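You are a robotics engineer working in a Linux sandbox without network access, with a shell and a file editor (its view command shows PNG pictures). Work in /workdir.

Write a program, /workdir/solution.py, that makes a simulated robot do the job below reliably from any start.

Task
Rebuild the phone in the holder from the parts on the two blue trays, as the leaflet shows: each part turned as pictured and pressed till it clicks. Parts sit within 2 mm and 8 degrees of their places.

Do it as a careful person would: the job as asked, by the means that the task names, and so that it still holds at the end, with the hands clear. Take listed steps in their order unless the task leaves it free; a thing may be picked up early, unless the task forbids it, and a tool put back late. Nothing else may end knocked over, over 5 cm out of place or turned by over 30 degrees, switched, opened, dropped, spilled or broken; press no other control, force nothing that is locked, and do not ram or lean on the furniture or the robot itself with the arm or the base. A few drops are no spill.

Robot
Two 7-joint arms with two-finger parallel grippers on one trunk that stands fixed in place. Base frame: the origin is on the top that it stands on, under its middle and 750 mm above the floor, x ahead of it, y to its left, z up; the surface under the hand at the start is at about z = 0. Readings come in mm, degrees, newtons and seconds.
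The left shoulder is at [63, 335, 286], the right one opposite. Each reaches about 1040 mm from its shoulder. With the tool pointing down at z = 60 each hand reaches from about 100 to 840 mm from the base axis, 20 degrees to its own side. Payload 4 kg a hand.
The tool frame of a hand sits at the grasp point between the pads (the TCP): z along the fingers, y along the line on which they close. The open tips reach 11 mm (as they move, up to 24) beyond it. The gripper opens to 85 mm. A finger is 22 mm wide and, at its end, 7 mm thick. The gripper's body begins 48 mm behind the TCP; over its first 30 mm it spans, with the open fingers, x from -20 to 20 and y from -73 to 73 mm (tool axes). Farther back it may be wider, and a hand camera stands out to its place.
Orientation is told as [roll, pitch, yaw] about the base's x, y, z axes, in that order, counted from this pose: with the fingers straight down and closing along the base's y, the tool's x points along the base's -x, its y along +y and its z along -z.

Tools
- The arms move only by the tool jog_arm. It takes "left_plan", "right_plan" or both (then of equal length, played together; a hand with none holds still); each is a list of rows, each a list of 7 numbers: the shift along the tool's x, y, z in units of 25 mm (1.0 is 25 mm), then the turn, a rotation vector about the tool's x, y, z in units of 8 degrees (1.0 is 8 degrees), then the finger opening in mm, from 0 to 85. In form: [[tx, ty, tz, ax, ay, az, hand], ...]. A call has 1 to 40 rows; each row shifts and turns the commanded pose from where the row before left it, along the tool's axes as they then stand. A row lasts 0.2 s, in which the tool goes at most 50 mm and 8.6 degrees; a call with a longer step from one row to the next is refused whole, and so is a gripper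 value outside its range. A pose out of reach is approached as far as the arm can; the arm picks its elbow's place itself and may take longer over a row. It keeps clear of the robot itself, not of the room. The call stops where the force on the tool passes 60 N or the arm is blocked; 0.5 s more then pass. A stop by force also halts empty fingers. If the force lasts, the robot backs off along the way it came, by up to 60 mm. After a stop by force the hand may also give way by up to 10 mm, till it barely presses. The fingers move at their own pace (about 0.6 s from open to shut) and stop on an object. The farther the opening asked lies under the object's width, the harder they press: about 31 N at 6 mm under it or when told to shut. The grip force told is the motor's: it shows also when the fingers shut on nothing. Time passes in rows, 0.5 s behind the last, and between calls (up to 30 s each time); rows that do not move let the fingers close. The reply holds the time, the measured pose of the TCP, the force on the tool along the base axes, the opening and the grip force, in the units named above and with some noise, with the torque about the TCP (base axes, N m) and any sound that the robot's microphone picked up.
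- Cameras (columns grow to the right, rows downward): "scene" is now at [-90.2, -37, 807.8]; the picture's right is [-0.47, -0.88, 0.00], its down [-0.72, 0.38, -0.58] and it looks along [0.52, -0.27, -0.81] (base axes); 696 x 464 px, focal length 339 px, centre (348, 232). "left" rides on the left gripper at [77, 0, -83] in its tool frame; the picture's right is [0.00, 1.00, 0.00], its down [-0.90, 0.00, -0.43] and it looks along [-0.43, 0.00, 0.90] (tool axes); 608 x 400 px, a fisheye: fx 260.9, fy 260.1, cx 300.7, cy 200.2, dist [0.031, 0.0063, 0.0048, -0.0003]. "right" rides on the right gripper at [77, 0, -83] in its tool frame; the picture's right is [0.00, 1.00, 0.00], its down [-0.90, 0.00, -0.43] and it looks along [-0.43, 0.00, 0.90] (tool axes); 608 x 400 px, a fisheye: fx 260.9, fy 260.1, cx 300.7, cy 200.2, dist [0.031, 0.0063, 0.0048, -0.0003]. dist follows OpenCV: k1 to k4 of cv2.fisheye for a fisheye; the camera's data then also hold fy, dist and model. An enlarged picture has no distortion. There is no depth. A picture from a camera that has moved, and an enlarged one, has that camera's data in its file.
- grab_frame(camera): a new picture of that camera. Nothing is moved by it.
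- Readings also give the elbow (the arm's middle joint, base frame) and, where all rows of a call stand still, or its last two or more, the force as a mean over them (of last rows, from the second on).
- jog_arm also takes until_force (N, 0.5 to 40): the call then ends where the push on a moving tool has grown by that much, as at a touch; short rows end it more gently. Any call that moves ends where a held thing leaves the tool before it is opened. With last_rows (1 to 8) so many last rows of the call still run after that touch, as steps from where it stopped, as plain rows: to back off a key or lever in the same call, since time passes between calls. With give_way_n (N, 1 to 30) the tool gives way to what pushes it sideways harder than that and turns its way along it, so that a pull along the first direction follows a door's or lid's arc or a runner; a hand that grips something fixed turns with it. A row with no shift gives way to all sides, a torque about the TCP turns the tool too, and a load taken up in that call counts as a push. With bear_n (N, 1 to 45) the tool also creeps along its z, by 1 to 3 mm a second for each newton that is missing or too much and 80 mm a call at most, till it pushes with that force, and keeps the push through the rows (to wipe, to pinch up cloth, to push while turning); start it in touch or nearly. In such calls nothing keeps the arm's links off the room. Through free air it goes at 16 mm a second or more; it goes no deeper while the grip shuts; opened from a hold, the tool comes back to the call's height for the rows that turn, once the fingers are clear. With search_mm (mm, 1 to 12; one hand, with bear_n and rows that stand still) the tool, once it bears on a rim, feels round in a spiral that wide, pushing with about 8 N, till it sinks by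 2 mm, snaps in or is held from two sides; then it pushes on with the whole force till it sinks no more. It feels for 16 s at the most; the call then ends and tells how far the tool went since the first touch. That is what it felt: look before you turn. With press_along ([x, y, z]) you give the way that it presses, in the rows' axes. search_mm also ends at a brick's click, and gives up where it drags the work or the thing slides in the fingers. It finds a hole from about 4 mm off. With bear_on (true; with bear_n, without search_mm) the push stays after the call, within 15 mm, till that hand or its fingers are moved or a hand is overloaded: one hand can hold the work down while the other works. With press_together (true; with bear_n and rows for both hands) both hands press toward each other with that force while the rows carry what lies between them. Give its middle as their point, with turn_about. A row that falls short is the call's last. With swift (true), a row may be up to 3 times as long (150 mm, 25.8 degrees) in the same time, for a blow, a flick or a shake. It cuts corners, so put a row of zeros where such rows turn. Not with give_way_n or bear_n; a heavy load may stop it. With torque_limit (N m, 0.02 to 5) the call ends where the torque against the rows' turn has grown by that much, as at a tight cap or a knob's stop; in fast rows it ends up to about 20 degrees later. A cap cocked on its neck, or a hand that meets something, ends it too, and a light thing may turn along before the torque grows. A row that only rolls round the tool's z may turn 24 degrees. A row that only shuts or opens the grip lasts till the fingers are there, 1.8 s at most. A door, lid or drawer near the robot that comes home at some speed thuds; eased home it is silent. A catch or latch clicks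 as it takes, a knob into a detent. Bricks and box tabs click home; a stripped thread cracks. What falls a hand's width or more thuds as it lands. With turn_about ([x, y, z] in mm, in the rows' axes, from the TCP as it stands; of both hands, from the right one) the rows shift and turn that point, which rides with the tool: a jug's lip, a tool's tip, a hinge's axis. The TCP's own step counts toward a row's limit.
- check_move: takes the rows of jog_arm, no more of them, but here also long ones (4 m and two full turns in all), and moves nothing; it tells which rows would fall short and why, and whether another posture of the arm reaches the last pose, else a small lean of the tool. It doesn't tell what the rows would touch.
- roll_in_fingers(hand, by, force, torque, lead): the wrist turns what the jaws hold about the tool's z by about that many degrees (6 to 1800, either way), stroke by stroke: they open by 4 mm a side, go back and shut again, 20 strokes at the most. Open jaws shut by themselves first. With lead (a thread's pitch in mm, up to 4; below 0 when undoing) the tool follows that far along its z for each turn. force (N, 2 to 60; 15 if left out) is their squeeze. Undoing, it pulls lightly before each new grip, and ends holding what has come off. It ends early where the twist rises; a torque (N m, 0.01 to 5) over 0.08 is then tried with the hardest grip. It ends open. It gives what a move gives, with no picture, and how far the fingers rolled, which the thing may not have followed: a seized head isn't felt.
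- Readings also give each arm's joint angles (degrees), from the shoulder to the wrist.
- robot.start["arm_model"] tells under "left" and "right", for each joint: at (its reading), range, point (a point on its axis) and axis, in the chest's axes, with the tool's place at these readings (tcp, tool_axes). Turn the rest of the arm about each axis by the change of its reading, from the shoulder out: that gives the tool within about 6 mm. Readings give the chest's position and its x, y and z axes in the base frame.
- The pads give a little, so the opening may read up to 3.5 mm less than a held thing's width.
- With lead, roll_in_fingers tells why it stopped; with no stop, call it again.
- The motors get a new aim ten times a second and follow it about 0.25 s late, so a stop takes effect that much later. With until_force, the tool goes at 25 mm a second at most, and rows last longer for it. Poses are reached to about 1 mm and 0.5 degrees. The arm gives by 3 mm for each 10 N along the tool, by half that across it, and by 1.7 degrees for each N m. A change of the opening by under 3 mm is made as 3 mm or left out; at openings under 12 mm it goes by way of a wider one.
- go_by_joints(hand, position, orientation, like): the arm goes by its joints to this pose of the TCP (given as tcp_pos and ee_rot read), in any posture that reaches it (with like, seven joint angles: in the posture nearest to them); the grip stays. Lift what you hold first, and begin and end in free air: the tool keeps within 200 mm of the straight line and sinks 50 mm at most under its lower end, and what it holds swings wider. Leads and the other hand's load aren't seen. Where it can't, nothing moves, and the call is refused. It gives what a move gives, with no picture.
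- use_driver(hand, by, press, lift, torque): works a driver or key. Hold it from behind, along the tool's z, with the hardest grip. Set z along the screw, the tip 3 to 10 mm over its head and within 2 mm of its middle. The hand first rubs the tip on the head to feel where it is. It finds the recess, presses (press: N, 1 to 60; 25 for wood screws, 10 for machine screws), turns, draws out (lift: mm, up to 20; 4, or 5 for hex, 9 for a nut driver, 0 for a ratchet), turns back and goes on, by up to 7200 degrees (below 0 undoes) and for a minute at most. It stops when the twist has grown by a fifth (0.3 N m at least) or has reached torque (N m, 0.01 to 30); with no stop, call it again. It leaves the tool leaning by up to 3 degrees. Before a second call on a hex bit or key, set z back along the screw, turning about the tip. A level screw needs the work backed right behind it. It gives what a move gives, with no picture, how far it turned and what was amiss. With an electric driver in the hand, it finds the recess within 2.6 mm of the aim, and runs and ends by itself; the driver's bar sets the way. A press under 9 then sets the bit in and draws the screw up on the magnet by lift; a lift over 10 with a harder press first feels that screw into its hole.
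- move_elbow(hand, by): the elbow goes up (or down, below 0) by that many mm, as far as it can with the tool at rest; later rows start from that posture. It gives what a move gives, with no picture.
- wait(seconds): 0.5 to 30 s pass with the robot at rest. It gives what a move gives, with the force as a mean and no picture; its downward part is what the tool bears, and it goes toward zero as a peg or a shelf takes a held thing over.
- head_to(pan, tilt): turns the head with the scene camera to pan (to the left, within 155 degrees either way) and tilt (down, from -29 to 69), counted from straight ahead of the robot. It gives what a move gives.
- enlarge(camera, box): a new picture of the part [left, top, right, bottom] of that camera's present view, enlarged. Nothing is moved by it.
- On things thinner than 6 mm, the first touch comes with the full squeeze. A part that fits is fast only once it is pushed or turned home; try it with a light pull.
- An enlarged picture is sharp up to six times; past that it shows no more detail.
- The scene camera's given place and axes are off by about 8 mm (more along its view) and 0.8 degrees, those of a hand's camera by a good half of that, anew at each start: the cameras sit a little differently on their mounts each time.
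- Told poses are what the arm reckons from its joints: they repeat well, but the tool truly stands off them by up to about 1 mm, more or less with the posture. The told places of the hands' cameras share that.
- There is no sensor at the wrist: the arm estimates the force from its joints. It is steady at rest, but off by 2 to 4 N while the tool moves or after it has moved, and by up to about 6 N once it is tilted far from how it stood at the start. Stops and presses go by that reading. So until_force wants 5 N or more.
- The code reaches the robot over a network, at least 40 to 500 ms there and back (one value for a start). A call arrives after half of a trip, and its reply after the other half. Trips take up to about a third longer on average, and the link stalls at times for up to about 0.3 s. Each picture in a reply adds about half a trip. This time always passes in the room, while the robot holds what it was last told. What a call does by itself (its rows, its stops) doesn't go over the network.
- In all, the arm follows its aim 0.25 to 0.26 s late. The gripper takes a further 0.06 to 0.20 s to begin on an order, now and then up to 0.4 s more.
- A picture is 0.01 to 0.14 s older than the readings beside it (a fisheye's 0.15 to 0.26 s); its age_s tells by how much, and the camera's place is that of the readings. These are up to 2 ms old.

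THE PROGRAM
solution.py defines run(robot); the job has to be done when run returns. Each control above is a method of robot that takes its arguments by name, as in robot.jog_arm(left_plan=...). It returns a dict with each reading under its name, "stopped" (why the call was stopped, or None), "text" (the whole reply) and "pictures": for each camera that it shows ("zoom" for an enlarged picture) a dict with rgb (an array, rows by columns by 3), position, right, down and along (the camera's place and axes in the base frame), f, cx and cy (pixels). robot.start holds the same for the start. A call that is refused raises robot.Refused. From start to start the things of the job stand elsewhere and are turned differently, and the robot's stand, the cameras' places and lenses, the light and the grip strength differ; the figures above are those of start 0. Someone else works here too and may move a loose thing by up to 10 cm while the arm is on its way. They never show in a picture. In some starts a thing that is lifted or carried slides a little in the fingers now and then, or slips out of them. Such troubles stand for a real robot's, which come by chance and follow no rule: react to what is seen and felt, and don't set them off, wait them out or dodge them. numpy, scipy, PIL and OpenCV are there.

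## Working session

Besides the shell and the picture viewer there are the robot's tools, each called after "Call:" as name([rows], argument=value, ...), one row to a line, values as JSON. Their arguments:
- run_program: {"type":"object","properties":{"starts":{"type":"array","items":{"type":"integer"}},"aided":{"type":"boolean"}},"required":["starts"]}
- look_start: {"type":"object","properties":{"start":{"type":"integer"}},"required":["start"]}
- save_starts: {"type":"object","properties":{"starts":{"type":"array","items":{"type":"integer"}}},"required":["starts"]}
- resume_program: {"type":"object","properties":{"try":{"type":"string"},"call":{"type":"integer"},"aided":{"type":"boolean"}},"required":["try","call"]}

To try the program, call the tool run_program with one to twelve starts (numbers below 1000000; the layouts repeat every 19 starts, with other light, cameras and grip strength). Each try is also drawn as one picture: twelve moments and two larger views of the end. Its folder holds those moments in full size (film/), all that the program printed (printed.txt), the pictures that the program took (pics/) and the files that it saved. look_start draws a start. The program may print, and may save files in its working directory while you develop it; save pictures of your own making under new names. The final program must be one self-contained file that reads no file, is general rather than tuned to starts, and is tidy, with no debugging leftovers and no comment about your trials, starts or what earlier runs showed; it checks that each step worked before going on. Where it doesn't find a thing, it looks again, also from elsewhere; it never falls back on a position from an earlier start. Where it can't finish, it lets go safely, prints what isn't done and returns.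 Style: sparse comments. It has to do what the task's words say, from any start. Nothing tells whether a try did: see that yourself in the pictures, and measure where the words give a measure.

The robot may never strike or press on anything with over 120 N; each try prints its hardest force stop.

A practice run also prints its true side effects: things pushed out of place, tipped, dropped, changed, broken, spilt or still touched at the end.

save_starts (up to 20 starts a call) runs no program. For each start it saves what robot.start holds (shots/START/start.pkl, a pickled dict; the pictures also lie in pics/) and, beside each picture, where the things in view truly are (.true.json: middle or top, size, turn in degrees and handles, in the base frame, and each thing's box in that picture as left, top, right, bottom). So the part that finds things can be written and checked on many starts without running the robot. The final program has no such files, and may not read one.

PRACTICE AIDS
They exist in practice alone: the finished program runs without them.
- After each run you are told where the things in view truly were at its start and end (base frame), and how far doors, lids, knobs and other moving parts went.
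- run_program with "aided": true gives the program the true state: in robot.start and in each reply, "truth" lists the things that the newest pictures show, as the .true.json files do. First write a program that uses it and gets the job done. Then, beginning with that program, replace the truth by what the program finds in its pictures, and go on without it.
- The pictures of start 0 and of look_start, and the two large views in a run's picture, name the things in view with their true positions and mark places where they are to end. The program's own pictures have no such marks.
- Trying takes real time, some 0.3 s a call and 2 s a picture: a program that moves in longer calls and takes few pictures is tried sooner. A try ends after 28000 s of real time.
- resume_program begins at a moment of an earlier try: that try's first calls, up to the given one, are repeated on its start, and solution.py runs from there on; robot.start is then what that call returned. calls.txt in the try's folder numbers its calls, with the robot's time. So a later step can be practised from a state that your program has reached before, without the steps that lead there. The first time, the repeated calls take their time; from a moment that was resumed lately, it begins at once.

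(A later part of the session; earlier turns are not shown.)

View /workdir/tmp/a.png

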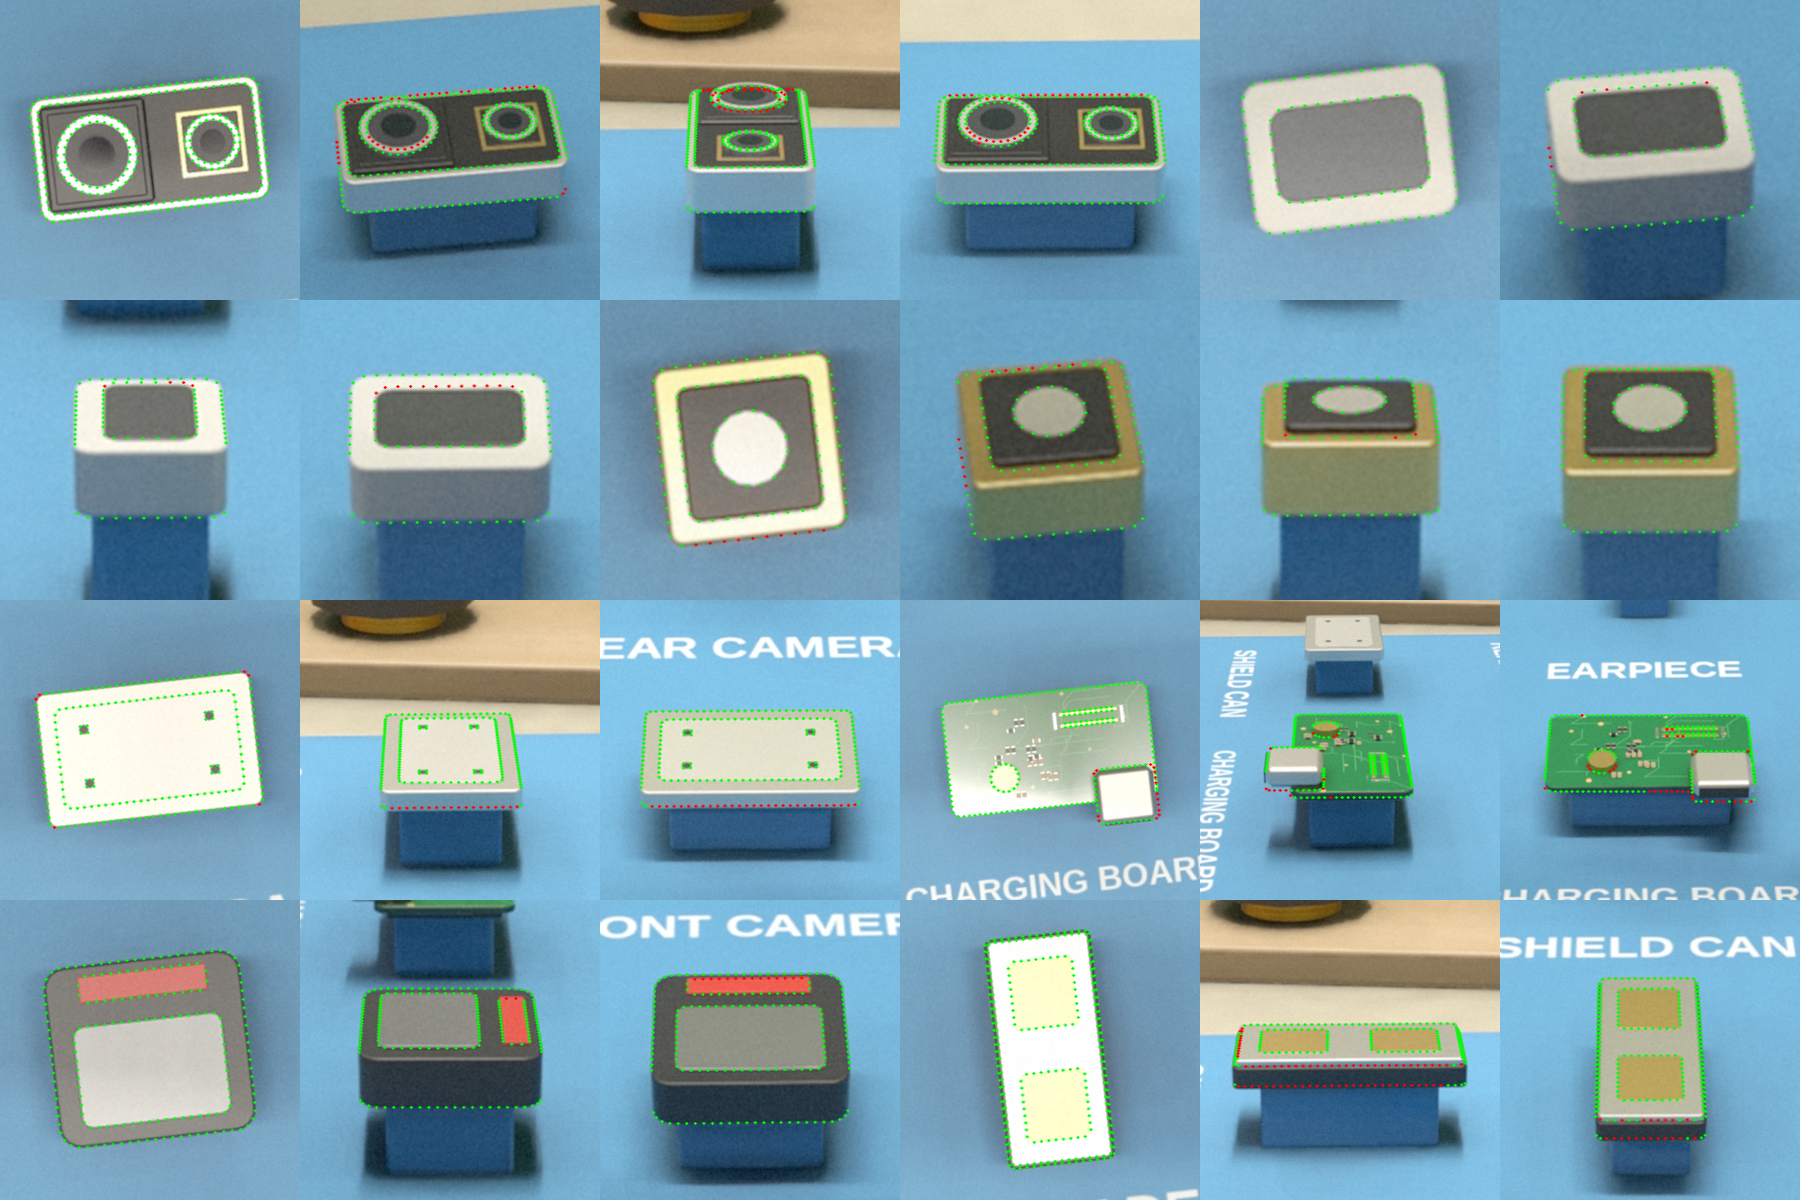

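```bash
cd /workdir && ls -la . src tmp runs && cat src/a_geom.py src/b_model.py
```

```text
.:
total 76
drwxr-xr-x  8 agent agent 4096 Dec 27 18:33 .
drwxr-xr-x 22 root  root  4096 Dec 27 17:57 ..
-rw-r--r--  1 agent agent 2387 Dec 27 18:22 ba.py
-rw-r--r--  1 agent agent 2405 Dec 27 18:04 base.py
-rw-r--r--  1 agent agent 2158 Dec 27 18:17 exp.py
-rw-r--r--  1 agent agent  795 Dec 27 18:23 fr.py
-rw-r--r--  1 agent agent 1801 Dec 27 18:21 kin.py
-rw-r--r--  1 agent agent  747 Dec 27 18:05 mont.py
drwxr-xr-x  2 agent agent 4096 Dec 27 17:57 pics
drwxr-xr-x 10 agent agent 4096 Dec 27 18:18 runs
drwxr-xr-x 21 agent agent 4096 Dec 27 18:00 shots
-rw-r--r--  1 agent agent 4563 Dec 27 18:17 solution.py
drwxr-xr-x  2 agent agent 4096 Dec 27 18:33 src
drwxr-xr-x  3 agent agent 4096 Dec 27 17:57 start0
drwxr-xr-x  2 agent agent 4096 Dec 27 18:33 tmp
-rw-r--r--  1 agent agent  995 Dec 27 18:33 tv.py
-rw-r--r--  1 agent agent 1428 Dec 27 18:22 vis.py

runs:
total 40
drwxr-xr-x 10 agent agent 4096 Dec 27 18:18 .
drwxr-xr-x  8 agent agent 4096 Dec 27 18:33 ..
drwxr-xr-x  3 agent agent 4096 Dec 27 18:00 002_start1
drwxr-xr-x  4 agent agent 4096 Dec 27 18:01 003_start11
drwxr-xr-x  4 agent agent 4096 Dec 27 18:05 004_start11
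drwxr-xr-x  4 agent agent 4096 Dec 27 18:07 005_start11
drwxr-xr-x  4 agent agent 4096 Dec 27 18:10 006_start11
drwxr-xr-x  4 agent agent 4096 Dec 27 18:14 007_start11
drwxr-xr-x  4 agent agent 4096 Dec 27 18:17 008_start11
drwxr-xr-x  4 agent agent 4096 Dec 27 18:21 009_start11

src:
total 32
drwxr-xr-x 2 agent agent  4096 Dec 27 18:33 .
drwxr-xr-x 8 agent agent  4096 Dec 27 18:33 ..
-rw-r--r-- 1 agent agent  1557 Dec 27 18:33 a_geom.py
-rw-r--r-- 1 agent agent  3688 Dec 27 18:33 b_model.py
-rw-r--r-- 1 agent agent 12654 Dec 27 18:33 c_vision.py

tmp:
total 52004
drwxr-xr-x 2 agent agent     4096 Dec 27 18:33 .
drwxr-xr-x 8 agent agent     4096 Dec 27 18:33 ..
-rw-r--r-- 1 agent agent  2880911 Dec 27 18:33 a.png
-rw-r--r-- 1 agent agent  2196179 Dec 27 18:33 b.png
-rw-r--r-- 1 agent agent 30005840 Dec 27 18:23 ba.pkl
-rw-r--r-- 1 agent agent   335081 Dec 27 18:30 c.png
-rw-r--r-- 1 agent agent  3056606 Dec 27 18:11 d.png
-rw-r--r-- 1 agent agent  5483648 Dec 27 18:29 floor.npy
-rw-r--r-- 1 agent agent  2883945 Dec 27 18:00 m0.png
-rw-r--r-- 1 agent agent  3065303 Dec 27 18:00 m12.png
-rw-r--r-- 1 agent agent   518313 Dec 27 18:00 m18.png
-rw-r--r-- 1 agent agent  2758807 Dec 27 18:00 m6.png
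-rw-r--r-- 1 agent agent     1156 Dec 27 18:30 parts.py
-rw-r--r-- 1 agent agent      920 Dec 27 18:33 refine.py
-rw-r--r-- 1 agent agent      985 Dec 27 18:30 side.py
-rw-r--r-- 1 agent agent    21671 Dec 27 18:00 starts.txt
"""Rebuilds the phone in the holder from the parts on the two blue trays, in the leaflet's order."""
from dataclasses import dataclass

import cv2
import numpy as np
from scipy.optimize import least_squares
from scipy.spatial.transform import Rotation


# Poses are 4 x 4 matrices, in millimetres and degrees.

def turn(vector):
    return cv2.Rodrigues(np.radians(np.asarray(vector, float)))[0]


def turn_of(matrix):
    return Rotation.from_matrix(matrix[:3, :3]).as_rotvec(degrees=True)


def pose(position=(0, 0, 0), axes=None, yaw=0.0):
    out = np.eye(4)
    out[:3, :3] = turn([0, 0, yaw]) if axes is None else axes
    out[:3, 3] = position
    return out


def inverse(a):
    return pose(-a[:3, :3].T @ a[:3, 3], a[:3, :3].T)


def apply(a, points):
    return np.asarray(points, float) @ a[:3, :3].T + a[:3, 3]


def nudged(a, step):
    """The pose shifted along and turned about its own axes."""
    return a @ pose(step[:3], turn(step[3:]))


def difference(a, b):
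    d = inverse(a) @ b
    return np.r_[d[:3, 3], turn_of(d)]


def raised(a, height):
    return pose((0, 0, height)) @ a


def yaw_of(a):
    return float(np.degrees(np.arctan2(a[1, 0], a[0, 0])))


def levelled(a, z=None):
    return pose((a[0, 3], a[1, 3], a[2, 3] if z is None else z), yaw=yaw_of(a))


def tilt_of(a):
    return float(np.degrees(np.arccos(np.clip(abs(a[2, 2]), 0, 1))))


def wrapped(angle, period=360):
    return (angle + period / 2) % period - period / 2


def square_up(axes):
    u, _, v = np.linalg.svd(np.asarray(axes, float))
    return u @ v


# The things, each as slabs of one colour: x to the phone's right, y to its top, z up from the foot.

def slab(x, y, w, h, corner, low, high=None, fillet=0.0):
    return x, y, w, h, corner, low, low if high is None else high, fillet


def disc(x, y, diameter, low, high=None, fillet=0.0):
    return slab(x, y, diameter, diameter, diameter / 2, low, high, fillet)


def rib(x0, y0, x1, y1):
    return slab((x0 + x1) / 2, (y0 + y1) / 2, x1 - x0 or 1.2, y1 - y0 or 1.2, 0, FLOOR, RIM - 0.2, 0.6)


FLOOR, RIM = 17.6, 20.0
FAINT = 0.08
EDGE_NOISE = 0.25
HOLDER = [
    slab(0, 0, 80, 162, 1, 0, 12, 0.5), slab(0, 0, 60, 128, 10, 12, RIM, 0.6),
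    slab(0, 72, 43, 16, 1, 12, 18, 0.5), slab(0, -72, 43, 16, 1, 12, 18, 0.5),
    *[disc(x, y, 6, 20.3) for x in (-12, 12) for y in (-72, 72)]]
RIBS = [
    rib(-24.5, 60.4, -2.5, 60.4), rib(1.5, 58.4, 11.5, 58.4), rib(15.5, 58.9, 23.5, 58.9),
    rib(-26.4, 47.5, -26.4, 58.5), rib(-0.5, 47.5, -0.5, 58.5), rib(13.5, 49, 13.5, 57), rib(25.4, 49, 25.4, 57),
    rib(-25, 45.4, 25, 45.4), rib(-26.9, 13.5, -26.9, 43.5), rib(26.9, 13.5, 26.9, 43.5), rib(-26.5, 11.5, 25.5, 11.5),
    rib(-14.5, -38.5, -14.5, 9.5), rib(-26.5, -16.4, -16.5, -16.4), rib(-26, -24.5, -17, -24.5),
    rib(-26, -37.4, -17, -37.4), rib(27.4, -38.5, 27.4, 9.5), rib(-24.5, -40.4, 25.5, -40.4),
    rib(-26.5, -57.5, -26.5, -42.5), rib(5.9, -57.5, 5.9, -42.5), rib(26.4, -57.5, 26.4, -42.5),
    rib(-24.5, -59.4, 4, -59.4), rib(8, -59.4, 24.5, -59.4)]
SLABS = {
    "earpiece": [slab(0, 0, 12, 9, 1.2, 0, 4.5, 0.4), slab(0, 0, 9, 5.6, 1, 4.5, 4.7)],
    "front camera": [slab(0, 0, 10, 10, 1, 0, 4.2, 0.4), slab(0, 0, 7.5, 7.5, 0.8, 4.2, 5), disc(0, 0, 4.2, 5.1)],
    "rear camera": [slab(0, 0, 24, 13, 1.5, 0, 4.6, 0.4), slab(0, 0, 22.4, 11.4, 1, 4.6, 4.8),
                    disc(-5.5, 0, 8.3, 5.8), disc(-5.5, 0, 6.8, 5.8), disc(6.5, 0, 5.7, 5.6), disc(6.5, 0, 4.6, 5.6)],
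    "main board": [slab(0, 0, 52, 32, 2, 1, 2, 0.1), slab(-10, 5, 24.8, 15.8, 1, 2), slab(-10, 5, 23, 14, 0.5, 2),
                   slab(13, 4, 15, 18, 0, 2, 2.3), slab(13, 4, 11.8, 14.3, 0, 4), disc(-23, 12.5, 3.9, 2.1),
                   disc(23, -12.5, 3.9, 2.1)],
    "shield can": [slab(0, 0, 24, 15, 0.8, 0, 2, 0.3), slab(0, 0, 20.2, 11.2, 1, 2.1),
                   *[disc(x, y, 1.1, 2.1) for x in (-7, 7) for y in (-3, 3)]],
    "charging board": [slab(0, 0, 30.5, 17, 1.2, 1, 2, 0.1), slab(10.5, -7.8, 8.8, 8, 0.8, 2, 5.2, 1),
                       disc(-7, -3.5, 4.1, 2, 3), slab(6.25, 5, 8.5, 0.6, 0, 2.2), slab(6.25, 3.3, 8.5, 0.6, 0, 2.2)],
    "loudspeaker": [slab(0, 0, 18.5, 17, 2, 0, 5, 0.5), slab(0, -2, 13.9, 9.5, 1, 5, 5.2), slab(0, 6.2, 12, 2.5, 0, 5)],
    "vibration motor": [disc(0, 0, 11, 0, 3.8, 0.8), disc(0, 0, 8.6, 3.8, 4)],
    "sim reader": [slab(0, 0, 12, 26, 0.8, 0, 2.3, 0.2), slab(0, 0, 11.4, 25.2, 0.6, 2.3, 3, 0.2),
                   slab(0, 6.35, 7.2, 7.7, 0, 3.1), slab(0, -6.35, 7.2, 7.7, 0, 3.1)],
    "slim battery": [slab(0, 0, 39.5, 49.6, 1.5, 0, 4.8, 0.8), slab(0, 23.3, 39, 3, 0, 4.8),
                     slab(14.1, -11, 9, 12, 0, 4.9), slab(-12, -17.5, 8, 8, 0, 4.9)],
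    "flex strip": [slab(0, 0, 12, 57, 0, 3.3, 3.7), slab(0, 31, 12, 5, 0, 0, 3.8), slab(0, -31, 12, 5, 0, 0, 3.8)],
    "port bracket": [slab(0, 0, 30, 11, 1.2, 4, 5, 0.3), slab(-7, 0, 6, 3, 0, 5), slab(7, 0, 6, 3, 0, 5)],
    "board cover": [slab(0, 0, 51, 31, 1.2, 4, 5, 0.3), slab(-12, 0, 16, 22, 0, 5), slab(12, 0, 16, 22, 0, 5),
                    slab(-12, 0, 10, 3, 0, 5.1), slab(12, 0, 10, 3, 0, 5.1)],
    "teal back cover": [slab(0, 0, 60, 128, 10, 0, 6, 2.5), slab(-11.3, 51.3, 25, 13, 4.5, 6, 6.3),
                        disc(5.8, 51.3, 4, 6.1)],
}
```

```bash
cd /workdir && cat src/c_vision.py && cat tv.py base.py kin.py tmp/refine.py
```

```text
# Seeing

class View:
    """A picture with its camera, corrected for the error of the camera's mount."""

    def __init__(self, picture, mount=np.zeros(6)):
        self.rgb = picture["rgb"]
        axes = square_up(np.array([picture["right"], picture["down"], picture["along"]]).T)
        self.told = pose(picture["position"], axes)
        self.camera = nudged(self.told, mount)
        self.focal = np.array([picture["f"], picture.get("fy", picture["f"])])
        self.centre = np.array([picture["cx"], picture["cy"]]) - 0.5
        self.dist = picture["dist"] if picture.get("model") == "fisheye" else None
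        self.size = np.array(self.rgb.shape[1::-1])
        self.tone = cv2.GaussianBlur(np.sqrt(self.rgb.astype(np.float32) + 6), (0, 0), 0.9)

    def project(self, points, camera=None):
        p = apply(inverse(self.camera if camera is None else camera), points)
        if self.dist is None:
            return p[..., :2] / np.maximum(p[..., 2:], 1) * self.focal + self.centre
        radius = np.maximum(np.linalg.norm(p[..., :2], axis=-1, keepdims=True), 1e-9)
        angle = np.arctan2(radius, p[..., 2:])
        bent = angle * (1 + sum(k * angle ** (2 * i + 2) for i, k in enumerate(self.dist)))
        return p[..., :2] / radius * bent * self.focal + self.centre

    def inside(self, pixels, margin=1):
        return ((pixels >= margin) & (pixels <= self.size - 1 - margin)).all(-1)

    def scale(self, point):
        return self.focal[0] / max(apply(inverse(self.camera), point)[2], 1)

    @staticmethod
    def sample(image, pixels):
        pixels = pixels.astype(np.float32)
        return cv2.remap(image, pixels[..., 0], pixels[..., 1], cv2.INTER_LINEAR, borderMode=cv2.BORDER_REPLICATE)

    def plan(self, image, middle, reach, cell):
        """The picture laid on the level plane through middle: columns along x, rows along y."""
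        steps = np.arange(-int(reach / cell), int(reach / cell) + 1) * cell
        x, y = np.meshgrid(middle[0] + steps, middle[1] + steps)
        points = np.dstack([x, y, np.full_like(x, middle[2])])
        pixels = self.project(points)
        blur = 0.4 * cell * self.scale(middle)
        image = cv2.GaussianBlur(image, (0, 0), blur) if blur > 0.6 else image
        return self.sample(image, pixels), self.inside(pixels), points


class Shape:
    """Points round the outlines of a thing's slabs."""

    def __init__(self, slabs, spacing=0.8):
        self.slabs = np.array(slabs, float)
        rows = []
        for index, (x, y, w, h, corner, low, high, fillet) in enumerate(self.slabs):
            core = np.array([w / 2 - corner, h / 2 - corner])
            for quarter, signs in enumerate(((1, 1), (-1, 1), (-1, -1), (1, -1))):
                normal = np.round([np.cos(quarter * np.pi / 2), np.sin(quarter * np.pi / 2)])
                half = core[1 - quarter % 2] - (0 if corner else 0.3)
                count = int(round(2 * half / spacing)) if half > 0.4 else 0
                for along in (np.arange(count) + 0.5) / max(count, 1) * 2 * half - half:
                    point = normal * [w / 2, h / 2] + along * normal[::-1]
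                    rows.append([x + point[0], y + point[1], *normal, low, high, fillet, index])
                count = int(round(corner * np.pi / 2 / spacing))
                for angle in (quarter + (np.arange(count) + 0.5) / max(count, 1)) * np.pi / 2:
                    normal = np.array([np.cos(angle), np.sin(angle)])
                    point = core * signs + corner * normal
                    rows.append([x + point[0], y + point[1], *normal, low, high, fillet, index])
        rows = np.array(rows)
        self.xy, self.normal, self.low, self.high, self.fillet = rows[:, :2], rows[:, 2:4], *rows[:, 4:7].T
        self.slab = rows[:, 7].astype(int)
        self.solids = self.slabs[self.slabs[:, 6] - self.slabs[:, 5] > 0.3]
        self.radius = np.linalg.norm(self.xy, axis=1).max()

    def silhouette(self, eye):
        """Far sides show their rounded upper edge, near sides their lower one."""
        outward = ((eye[:2] - self.xy) * self.normal).sum(1)
        upward = eye[2] - self.high
        length = np.hypot(outward, upward)
        far = outward < 0
        inset = np.where(far, self.fillet * (1 - upward / length), 0)
        z = np.where(far, self.high - self.fillet * (1 + outward / length), self.low)
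        return np.c_[self.xy - inset[:, None] * self.normal, z]

    def hides(self, points, eye, grow=0.0, own=None):
        """Which points lie behind one of the solid slabs; own names the slab that each point is on."""
        hidden = np.zeros(len(points), bool)
        for index, (x, y, w, h, corner, low, high, fillet) in enumerate(self.slabs):
            if high - low > 0.3:
                half = np.array([w, h]) / 2 + grow - 0.2 * corner
                ends = np.array([[*([x, y] - half), low], [*([x, y] + half), high + grow - 0.3 * fillet]])
                with np.errstate(divide="ignore", invalid="ignore"):
                    hits = (ends[:, None] - points) / (eye - points)
                behind = hits.min(0).max(1).clip(1e-3) < hits.max(0).min(1)
                hidden |= behind if own is None else behind & (own != index)
        return hidden


class Edges:
    """The brightness and colour steps across a shape's outlines in one view."""

    def __init__(self, view, shape, place, reach, screens=()):
        eye = view.camera[:3, 3]
        own_eye = apply(inverse(place), eye)
        points = shape.silhouette(own_eye)
        seen = ~shape.hides(points, own_eye, -0.05, shape.slab)
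        for screen, screen_place, grow in screens:
            back = inverse(screen_place)
            seen &= ~screen.hides(apply(back @ place, points), apply(back, eye), grow)
        pixels = view.project(apply(place, points))
        seen &= view.inside(pixels, 4)
        self.view, self.points, self.pixels, self.slab = view, points[seen], pixels[seen], shape.slab[seen]
        self.scale = view.scale(place[:3, 3])
        self.count = int(seen.sum())
        if not self.count:
            return
        tangent = np.c_[-shape.normal[seen, 1], shape.normal[seen, 0], np.zeros(self.count)]
        along = view.project(apply(place, self.points + 0.1 * tangent)) - self.pixels
        along /= np.linalg.norm(along, axis=1, keepdims=True)
        self.across = along[:, ::-1] * [1, -1]
        self.span = int(reach * self.scale) + 3
        steps = np.arange(-self.span - 1, self.span + 2)
        grid = self.pixels[:, None] + steps[:, None] * self.across[:, None]
        side = max(1.0, 0.2 * self.scale)
        profile = sum(view.sample(view.tone, grid + k * side * along[:, None]) for k in (-1, 0, 1)) / 3
        self.step = np.linalg.norm(profile[:, 2:] - profile[:, :-2], axis=2) / 2

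    def shift(self, place, camera=None):
        """How far each point moves across its outline, in pixels."""
        return ((self.view.project(apply(place, self.points), camera) - self.pixels) * self.across).sum(1)

    def slope(self, place):
        here = self.shift(place)
        return np.array([self.shift(nudged(place, 0.01 * unit)) - here for unit in np.eye(6)]).T / 0.01

    def nearest(self, expected, window):
        """The best step near each expected offset, and how clear it is."""
        step = self.step
        offsets = np.arange(1, step.shape[1] - 1) - self.span
        peak = (step[:, 1:-1] >= step[:, :-2]) & (step[:, 1:-1] > step[:, 2:])
        closeness = np.exp(-0.5 * ((offsets - expected[:, None]) / window) ** 2)
        best = np.argmax(peak * np.sqrt(step[:, 1:-1]) * closeness, axis=1)
        rows = np.arange(self.count)
        a, b, c = step[rows, best], step[rows, best + 1], step[rows, best + 2]
        found = offsets[best] + np.clip((a - c) / np.minimum(2 * (a - 2 * b + c), -1e-6), -0.5, 0.5)
        return found, peak[rows, best] * b ** 2 / (b ** 2 + FAINT ** 2)


@dataclass
class Sighting:
    place: np.ndarray
    share: float
    count: int


def vote(edge_sets, shape, place, reach, swing):
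    """The shift and turn in the thing's own plane that puts most of its outline on steps."""
    cell = max(0.2, 1.2 / max(e.scale for e in edge_sets), reach / 12)
    shifts = np.arange(-int(reach / cell), int(reach / cell) + 1) * cell
    angle = np.degrees(cell / shape.radius)
    turns = np.arange(-int(swing / angle), int(swing / angle) + 1) * angle
    grid = np.stack(np.meshgrid(shifts, shifts, turns), -1).reshape(-1, 3)
    score = np.zeros(len(grid))
    for e in edge_sets:
        some = slice(None, None, 1 + e.count // 300)
        strength = e.step[some] / (e.step[some] + 2 * FAINT)
        strength = cv2.GaussianBlur(strength, (0, 1), max(0.5, 0.4 * cell * e.scale))
        strength -= 0.7 * cv2.GaussianBlur(strength, (0, 1), max(3, 2 * cell * e.scale))
        index = np.rint(grid @ e.slope(place)[some][:, [0, 1, 5]].T).astype(int) + e.span
        score += strength[np.arange(len(strength)), index.clip(0, 2 * e.span)].sum(1) * some.step
    x, y, yaw = grid[np.argmax(score)]
    return nudged(place, [x, y, 0, 0, 0, yaw])


def fit(views, shape, guess, doubt, reach=0.0, swing=0.0, screens=()):
    """Refines a pose. doubt is the spread allowed round the guess along and about each of its axes."""
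    def edges(at, width):
        return [e for e in (Edges(v, shape, at, width, screens) for v in views) if e.count]

    place = guess
    while reach > 0.4:
        sets = edges(place, 1.5 * reach + np.radians(swing) * shape.radius)
        if sets:
            place = vote(sets, shape, place, reach, swing)
        reach, swing = (reach / 4, swing / 3) if reach > 2 else (0, 0)
    for window in (0.5, 0.3, 0.2):
        sets = edges(place, 2 * window)
        if not sets:
            return Sighting(place, 0.0, 0)
        for _ in range(4):
            matrix = np.diag(1 / np.square(doubt))
            pull = -matrix @ difference(guess, place)
            agreement = []
            for e in sets:
                width = max(window * e.scale, 5 * window)
                here = e.shift(place)
                found, clear = e.nearest(here, width)
                miss = found - here
                agreement.append(clear * np.clip(1 - (miss / (1.5 * width)) ** 2, 0, 1) ** 2)
                slope = e.slope(place)
                weight = agreement[-1] / (EDGE_NOISE * max(e.scale, 5)) ** 2
                matrix += slope.T * weight @ slope
                pull += slope.T @ (weight * miss)
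            place = nudged(place, np.linalg.solve(matrix, pull))
    agreement = np.concatenate(agreement)
    return Sighting(place, float(agreement.mean()), len(agreement))


def candidates(view, shape, middle, reach, yaws, count=4):
    """Level poses within reach of middle where the picture's edges run as the shape's do."""
    cell = float(np.clip(shape.radius / 18, 0.8 / view.scale(middle), 2.0))
    top = float(np.median(shape.high))
    image, valid, points = view.plan(view.tone, middle + [0, 0, top], reach + shape.radius + 4 * cell, cell)
    gx, gy = (cv2.Sobel(image, cv2.CV_32F, *order, scale=1 / 8) for order in ((1, 0), (0, 1)))
    xx, yy, xy = (gx * gx).sum(2), (gy * gy).sum(2), (gx * gy).sum(2)
    power = xx + yy
    valid = cv2.erode(valid.astype(np.uint8), np.ones((5, 5)))
    field = np.dstack([xx - yy, 2 * xy]) * (valid / (power + cv2.blur(power, (7, 7)) + FAINT ** 2))[..., None]
    field = cv2.GaussianBlur(field.astype(np.float32), (0, 0), 0.6)
    half = int(shape.radius / cell) + 3
    eye = view.camera[:3, 3] - middle
    best = np.full(np.array(field.shape[:2]) - 2 * half, -1.0)
    best_yaw = np.zeros_like(best)
    for yaw in yaws:
        axes = turn([0, 0, yaw])
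        outline = shape.silhouette(eye @ axes) @ axes.T
        flat = outline[:, :2] - (outline[:, 2:] - top) * eye[:2] / (eye[2] - top)
        column, row = (np.rint(flat / cell).astype(int) + half).clip(0, 2 * half).T
        normal = shape.normal @ axes[:2, :2].T
        template = np.zeros((2 * half + 1, 2 * half + 1, 2), np.float32)
        template[row, column] = np.c_[normal[:, 0] ** 2 - normal[:, 1] ** 2, 2 * normal[:, 0] * normal[:, 1]]
        score = cv2.matchTemplate(field, template, cv2.TM_CCORR) / np.count_nonzero(template.any(2))
        best_yaw[score > best] = yaw
        best = np.maximum(best, score)
    found = []
    for _ in range(count):
        row, column = np.unravel_index(np.argmax(best), best.shape)
        x, y, _ = points[row + half, column + half]
        found.append((float(best[row, column]), pose((x, y, middle[2]), yaw=best_yaw[row, column])))
        cv2.circle(best, (int(column), int(row)), half // 2, -1, -1)
    return found


import pickle,glob,sys
src=''.join(open(f).read() for f in ('src/a_geom.py','src/b_model.py','src/c_vision.py'))
exec(src)
from mont import mont
np.set_printoptions(precision=2,suppress=True,linewidth=200)
def load(run): return pickle.load(open(glob.glob(f'runs/{run}_start*')[0]+'/log.pkl','rb'))
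def draw(view,shape,place,screens=(),crop=None,im=None,out=400):
    e=Edges(view,shape,place,.4,screens)
    c=view.project(apply(place,[0,0,2])); r=crop or shape.radius*view.scale(place[:3,3])*1.15+10
    k=out/2/r; M=np.array([[k,0,out/2-k*c[0]],[0,k,out/2-k*c[1]]])
    im=cv2.warpAffine(view.rgb[:,:,::-1],M,(out,out),flags=cv2.INTER_CUBIC)
    im=(255*(im/255.)**.7).astype(np.uint8)
    if e.count:
        f,cl=e.nearest(np.zeros(e.count),max(.2*e.scale,1))
        for p,ok in zip(e.pixels@M[:,:2].T+M[:,2],cl*(abs(f)<max(.2*e.scale,1))): cv2.circle(im,tuple(np.rint(p*16).astype(int)),14,(0,255,0) if ok>.5 else (0,0,255),-1,cv2.LINE_AA,4)
    return np.ascontiguousarray(im[::-1,::-1])
import numpy as np, cv2, pickle
from scipy.spatial.transform import Rotation as Rot
R0=np.diag([-1.,1,-1])
def rot_of(rpy): return Rot.from_euler('xyz',rpy,degrees=True).as_matrix()@R0
def project(p,X):
    d=np.asarray(X,float)-p['position']
    x,y,z=d@p['right'],d@p['down'],d@p['along']
    if p.get('model')=='fisheye':
        r=np.hypot(x,y); t=np.arctan2(r,z); k=p['dist']
        s=t*(1+k[0]*t**2+k[1]*t**4+k[2]*t**6+k[3]*t**8)/np.maximum(r,1e-9)
        return np.stack([p['cx']+p['f']*x*s,p['cy']+p['fy']*y*s],-1)
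    return np.stack([p['cx']+p['f']*x/z,p['cy']+p.get('fy',p['f'])*y/z],-1)
class B:
    def __init__(s,robot):
        s.robot=robot; s.r=robot.start; s.grip={h:85 for h in('left','right')}; s.log=[]
    def pose(s,h): return np.array(s.r[h+'_tcp_pos']),rot_of(s.r[h+'_ee_rot'])
    def rows(s,P,R,P1,R1,g,step=40,turn=8):
        rv=Rot.from_matrix(R.T@R1).as_rotvec()
        n=max(1,int(np.ceil(max(np.linalg.norm(P1-P)/step,np.degrees(np.linalg.norm(rv))/turn))))
        out=[]
        for i in range(n):
            Ri=R@Rot.from_rotvec(rv*i/n).as_matrix()
            out.append([*(Ri.T@(P1-P)/n/25),*(np.degrees(rv)/n/8),g])
        return [[float(x) for x in r] for r in out]
    def move(s,h,P1,rpy,g=None,step=40,turn=8,still=0,**kw):
        if g is not None: s.grip[h]=g
        P,R=s.pose(h)
        rows=s.rows(P,R,np.array(P1,float),rot_of(rpy),s.grip[h],step,turn)+[[0]*6+[s.grip[h]]]*still
        for i in range(0,len(rows),40):
            s.r=s.robot.jog_arm(**{h+'_plan':rows[i:i+40]},**kw)
        s.say(h); return s.r
    def say(s,h):
        r=s.r; extra=[l for l in r['text'].split('\n') if not l.startswith(('time','left','right','chest','head'))]
        print(r['time'],h,r[h+'_tcp_pos'],r[h+'_ee_rot'],'F',r[h+'_wrist_force'],'w',r[h+'_gripper_width'],r[h+'_gripper_force'],r['stopped'],extra)
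    def grab(s,c,tag=''):
        p=s.robot.grab_frame(camera=c)['pictures'][c]; s.log.append((tag,c,p,{k:v for k,v in s.r.items() if k!='pictures'})); return p
    def zoom(s,c,p,X,z,tag=''):
        u,v=project(p,X); H,W=p['rgb'].shape[:2]; w,h=W/z/2,H/z/2
        u=np.clip(u,w,W-w); v=np.clip(v,h,H-h)
        r=s.robot.enlarge(camera=c,box=[int(u-w),int(v-h),int(u+w),int(v+h)])
        q=r['pictures']['zoom']; s.log.append((tag,c,q,{k:v for k,v in s.r.items() if k!='pictures'})); return q
    def save(s): pickle.dump(s.log,open('log.pkl','wb'))
import numpy as np,pickle
from base import *
np.set_printoptions(precision=1,suppress=True,linewidth=200)
class Kin:
    def __init__(s,start,h):
        m=start['arm_model'][h]; s.q0=np.radians(m['at']); s.p=np.array(m['point'])+start['chest position']; s.a=np.array(m['axis']); s.a/=np.linalg.norm(s.a,axis=1)[:,None]
        s.t=np.array(m['tcp'])+start['chest position']; s.R=np.array(m['tool_axes']).T; s.lim=np.radians(m['range'])
    def fk(s,q):
        R=np.eye(3); t=np.zeros(3); P=[];A=[]
        for p,a,d in zip(s.p,s.a,q-s.q0):
            P.append(R@p+t);A.append(R@a)
            Q=cv2.Rodrigues(a*d)[0]; t=t+R@(p-Q@p); R=R@Q
        return R@s.t+t,R@s.R,np.array(P),np.array(A)
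    def J(s,q):
        t,R,P,A=s.fk(q); return np.vstack([np.cross(A,t-P).T,A.T]),t,R
    def step(s,q,t1,R1,W=np.ones(7),it=4):
        for i in range(it):
            J,t,R=s.J(q); e=np.r_[t1-t,cv2.Rodrigues(R1@R.T)[0].ravel()]
            q=q+W*(np.linalg.pinv(J*W)@e)
        return q
    def line(s,q,t1,R1,n=20,**k):
        t,R=s.fk(q)[:2]; rv=cv2.Rodrigues(R.T@R1)[0]
        for i in range(1,n+1): q=s.step(q,t+(t1-t)*i/n,R@cv2.Rodrigues(rv*i/n)[0],**k)
        return q
if __name__=='__main__':
    st=pickle.load(open('shots/11/start.pkl','rb')); K=Kin(st,'right'); print(np.degrees(K.q0))
    for run in ('005','006','009'):
        L=pickle.load(open(f'runs/{run}_start11/log.pkl','rb')); q=None
        for t,c,p,r in L[:26:2 if run=='005' else 1]:
            q1=np.radians(r['right_joint angles'])
            if q is not None:
                qq=K.line(q,np.array(r['right_tcp_pos']),rot_of(r['right_ee_rot']))
                print(np.array(r['right_tcp_pos']),np.array(r['right_ee_rot']),np.degrees(q1),np.degrees(qq-q1),K.fk(q1)[0]-r['right_tcp_pos'])
            q=q1
        print()
exec(open('tv.py').read())
m,sh,V=pickle.load(open('tmp/ba.pkl','rb'))
PARTS={'rear camera':[345,220],'earpiece':[352,158],'front camera':[358,98],'shield can':[289,214],'charging board':[294,152],'loudspeaker':[302,92],'sim reader':[234,208],'vibration motor':[240,146],'port bracket':[247,86],'main board':[287,-196],'slim battery':[289,-273],'flex strip':[199,-268],'board cover':[203,-191],'teal back cover':[241,-352]}
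L=load('006')[:20]+load('006')[31:34]+load('009')
ims=[]
for k,(n,X) in enumerate(PARTS.items()):
    S=Shape(SLABS[n]); g=pose((*X,13),yaw=-84 if k<9 else -93)
    for l in L:
        if l[0]!=n: continue
        v=View(l[2],m[0 if l[1]=='right' else 1])
        s=fit([v],S,g,[3,3,.01,.01,.01,3],reach=3,swing=2)
        print(n,difference(g,s.place),round(s.share,2),s.count)
        if s.count: ims.append(draw(v,S,s.place,out=300))
mont(ims[:24],6,'tmp/a.png'); mont(ims[24:],6,'tmp/b.png')
```

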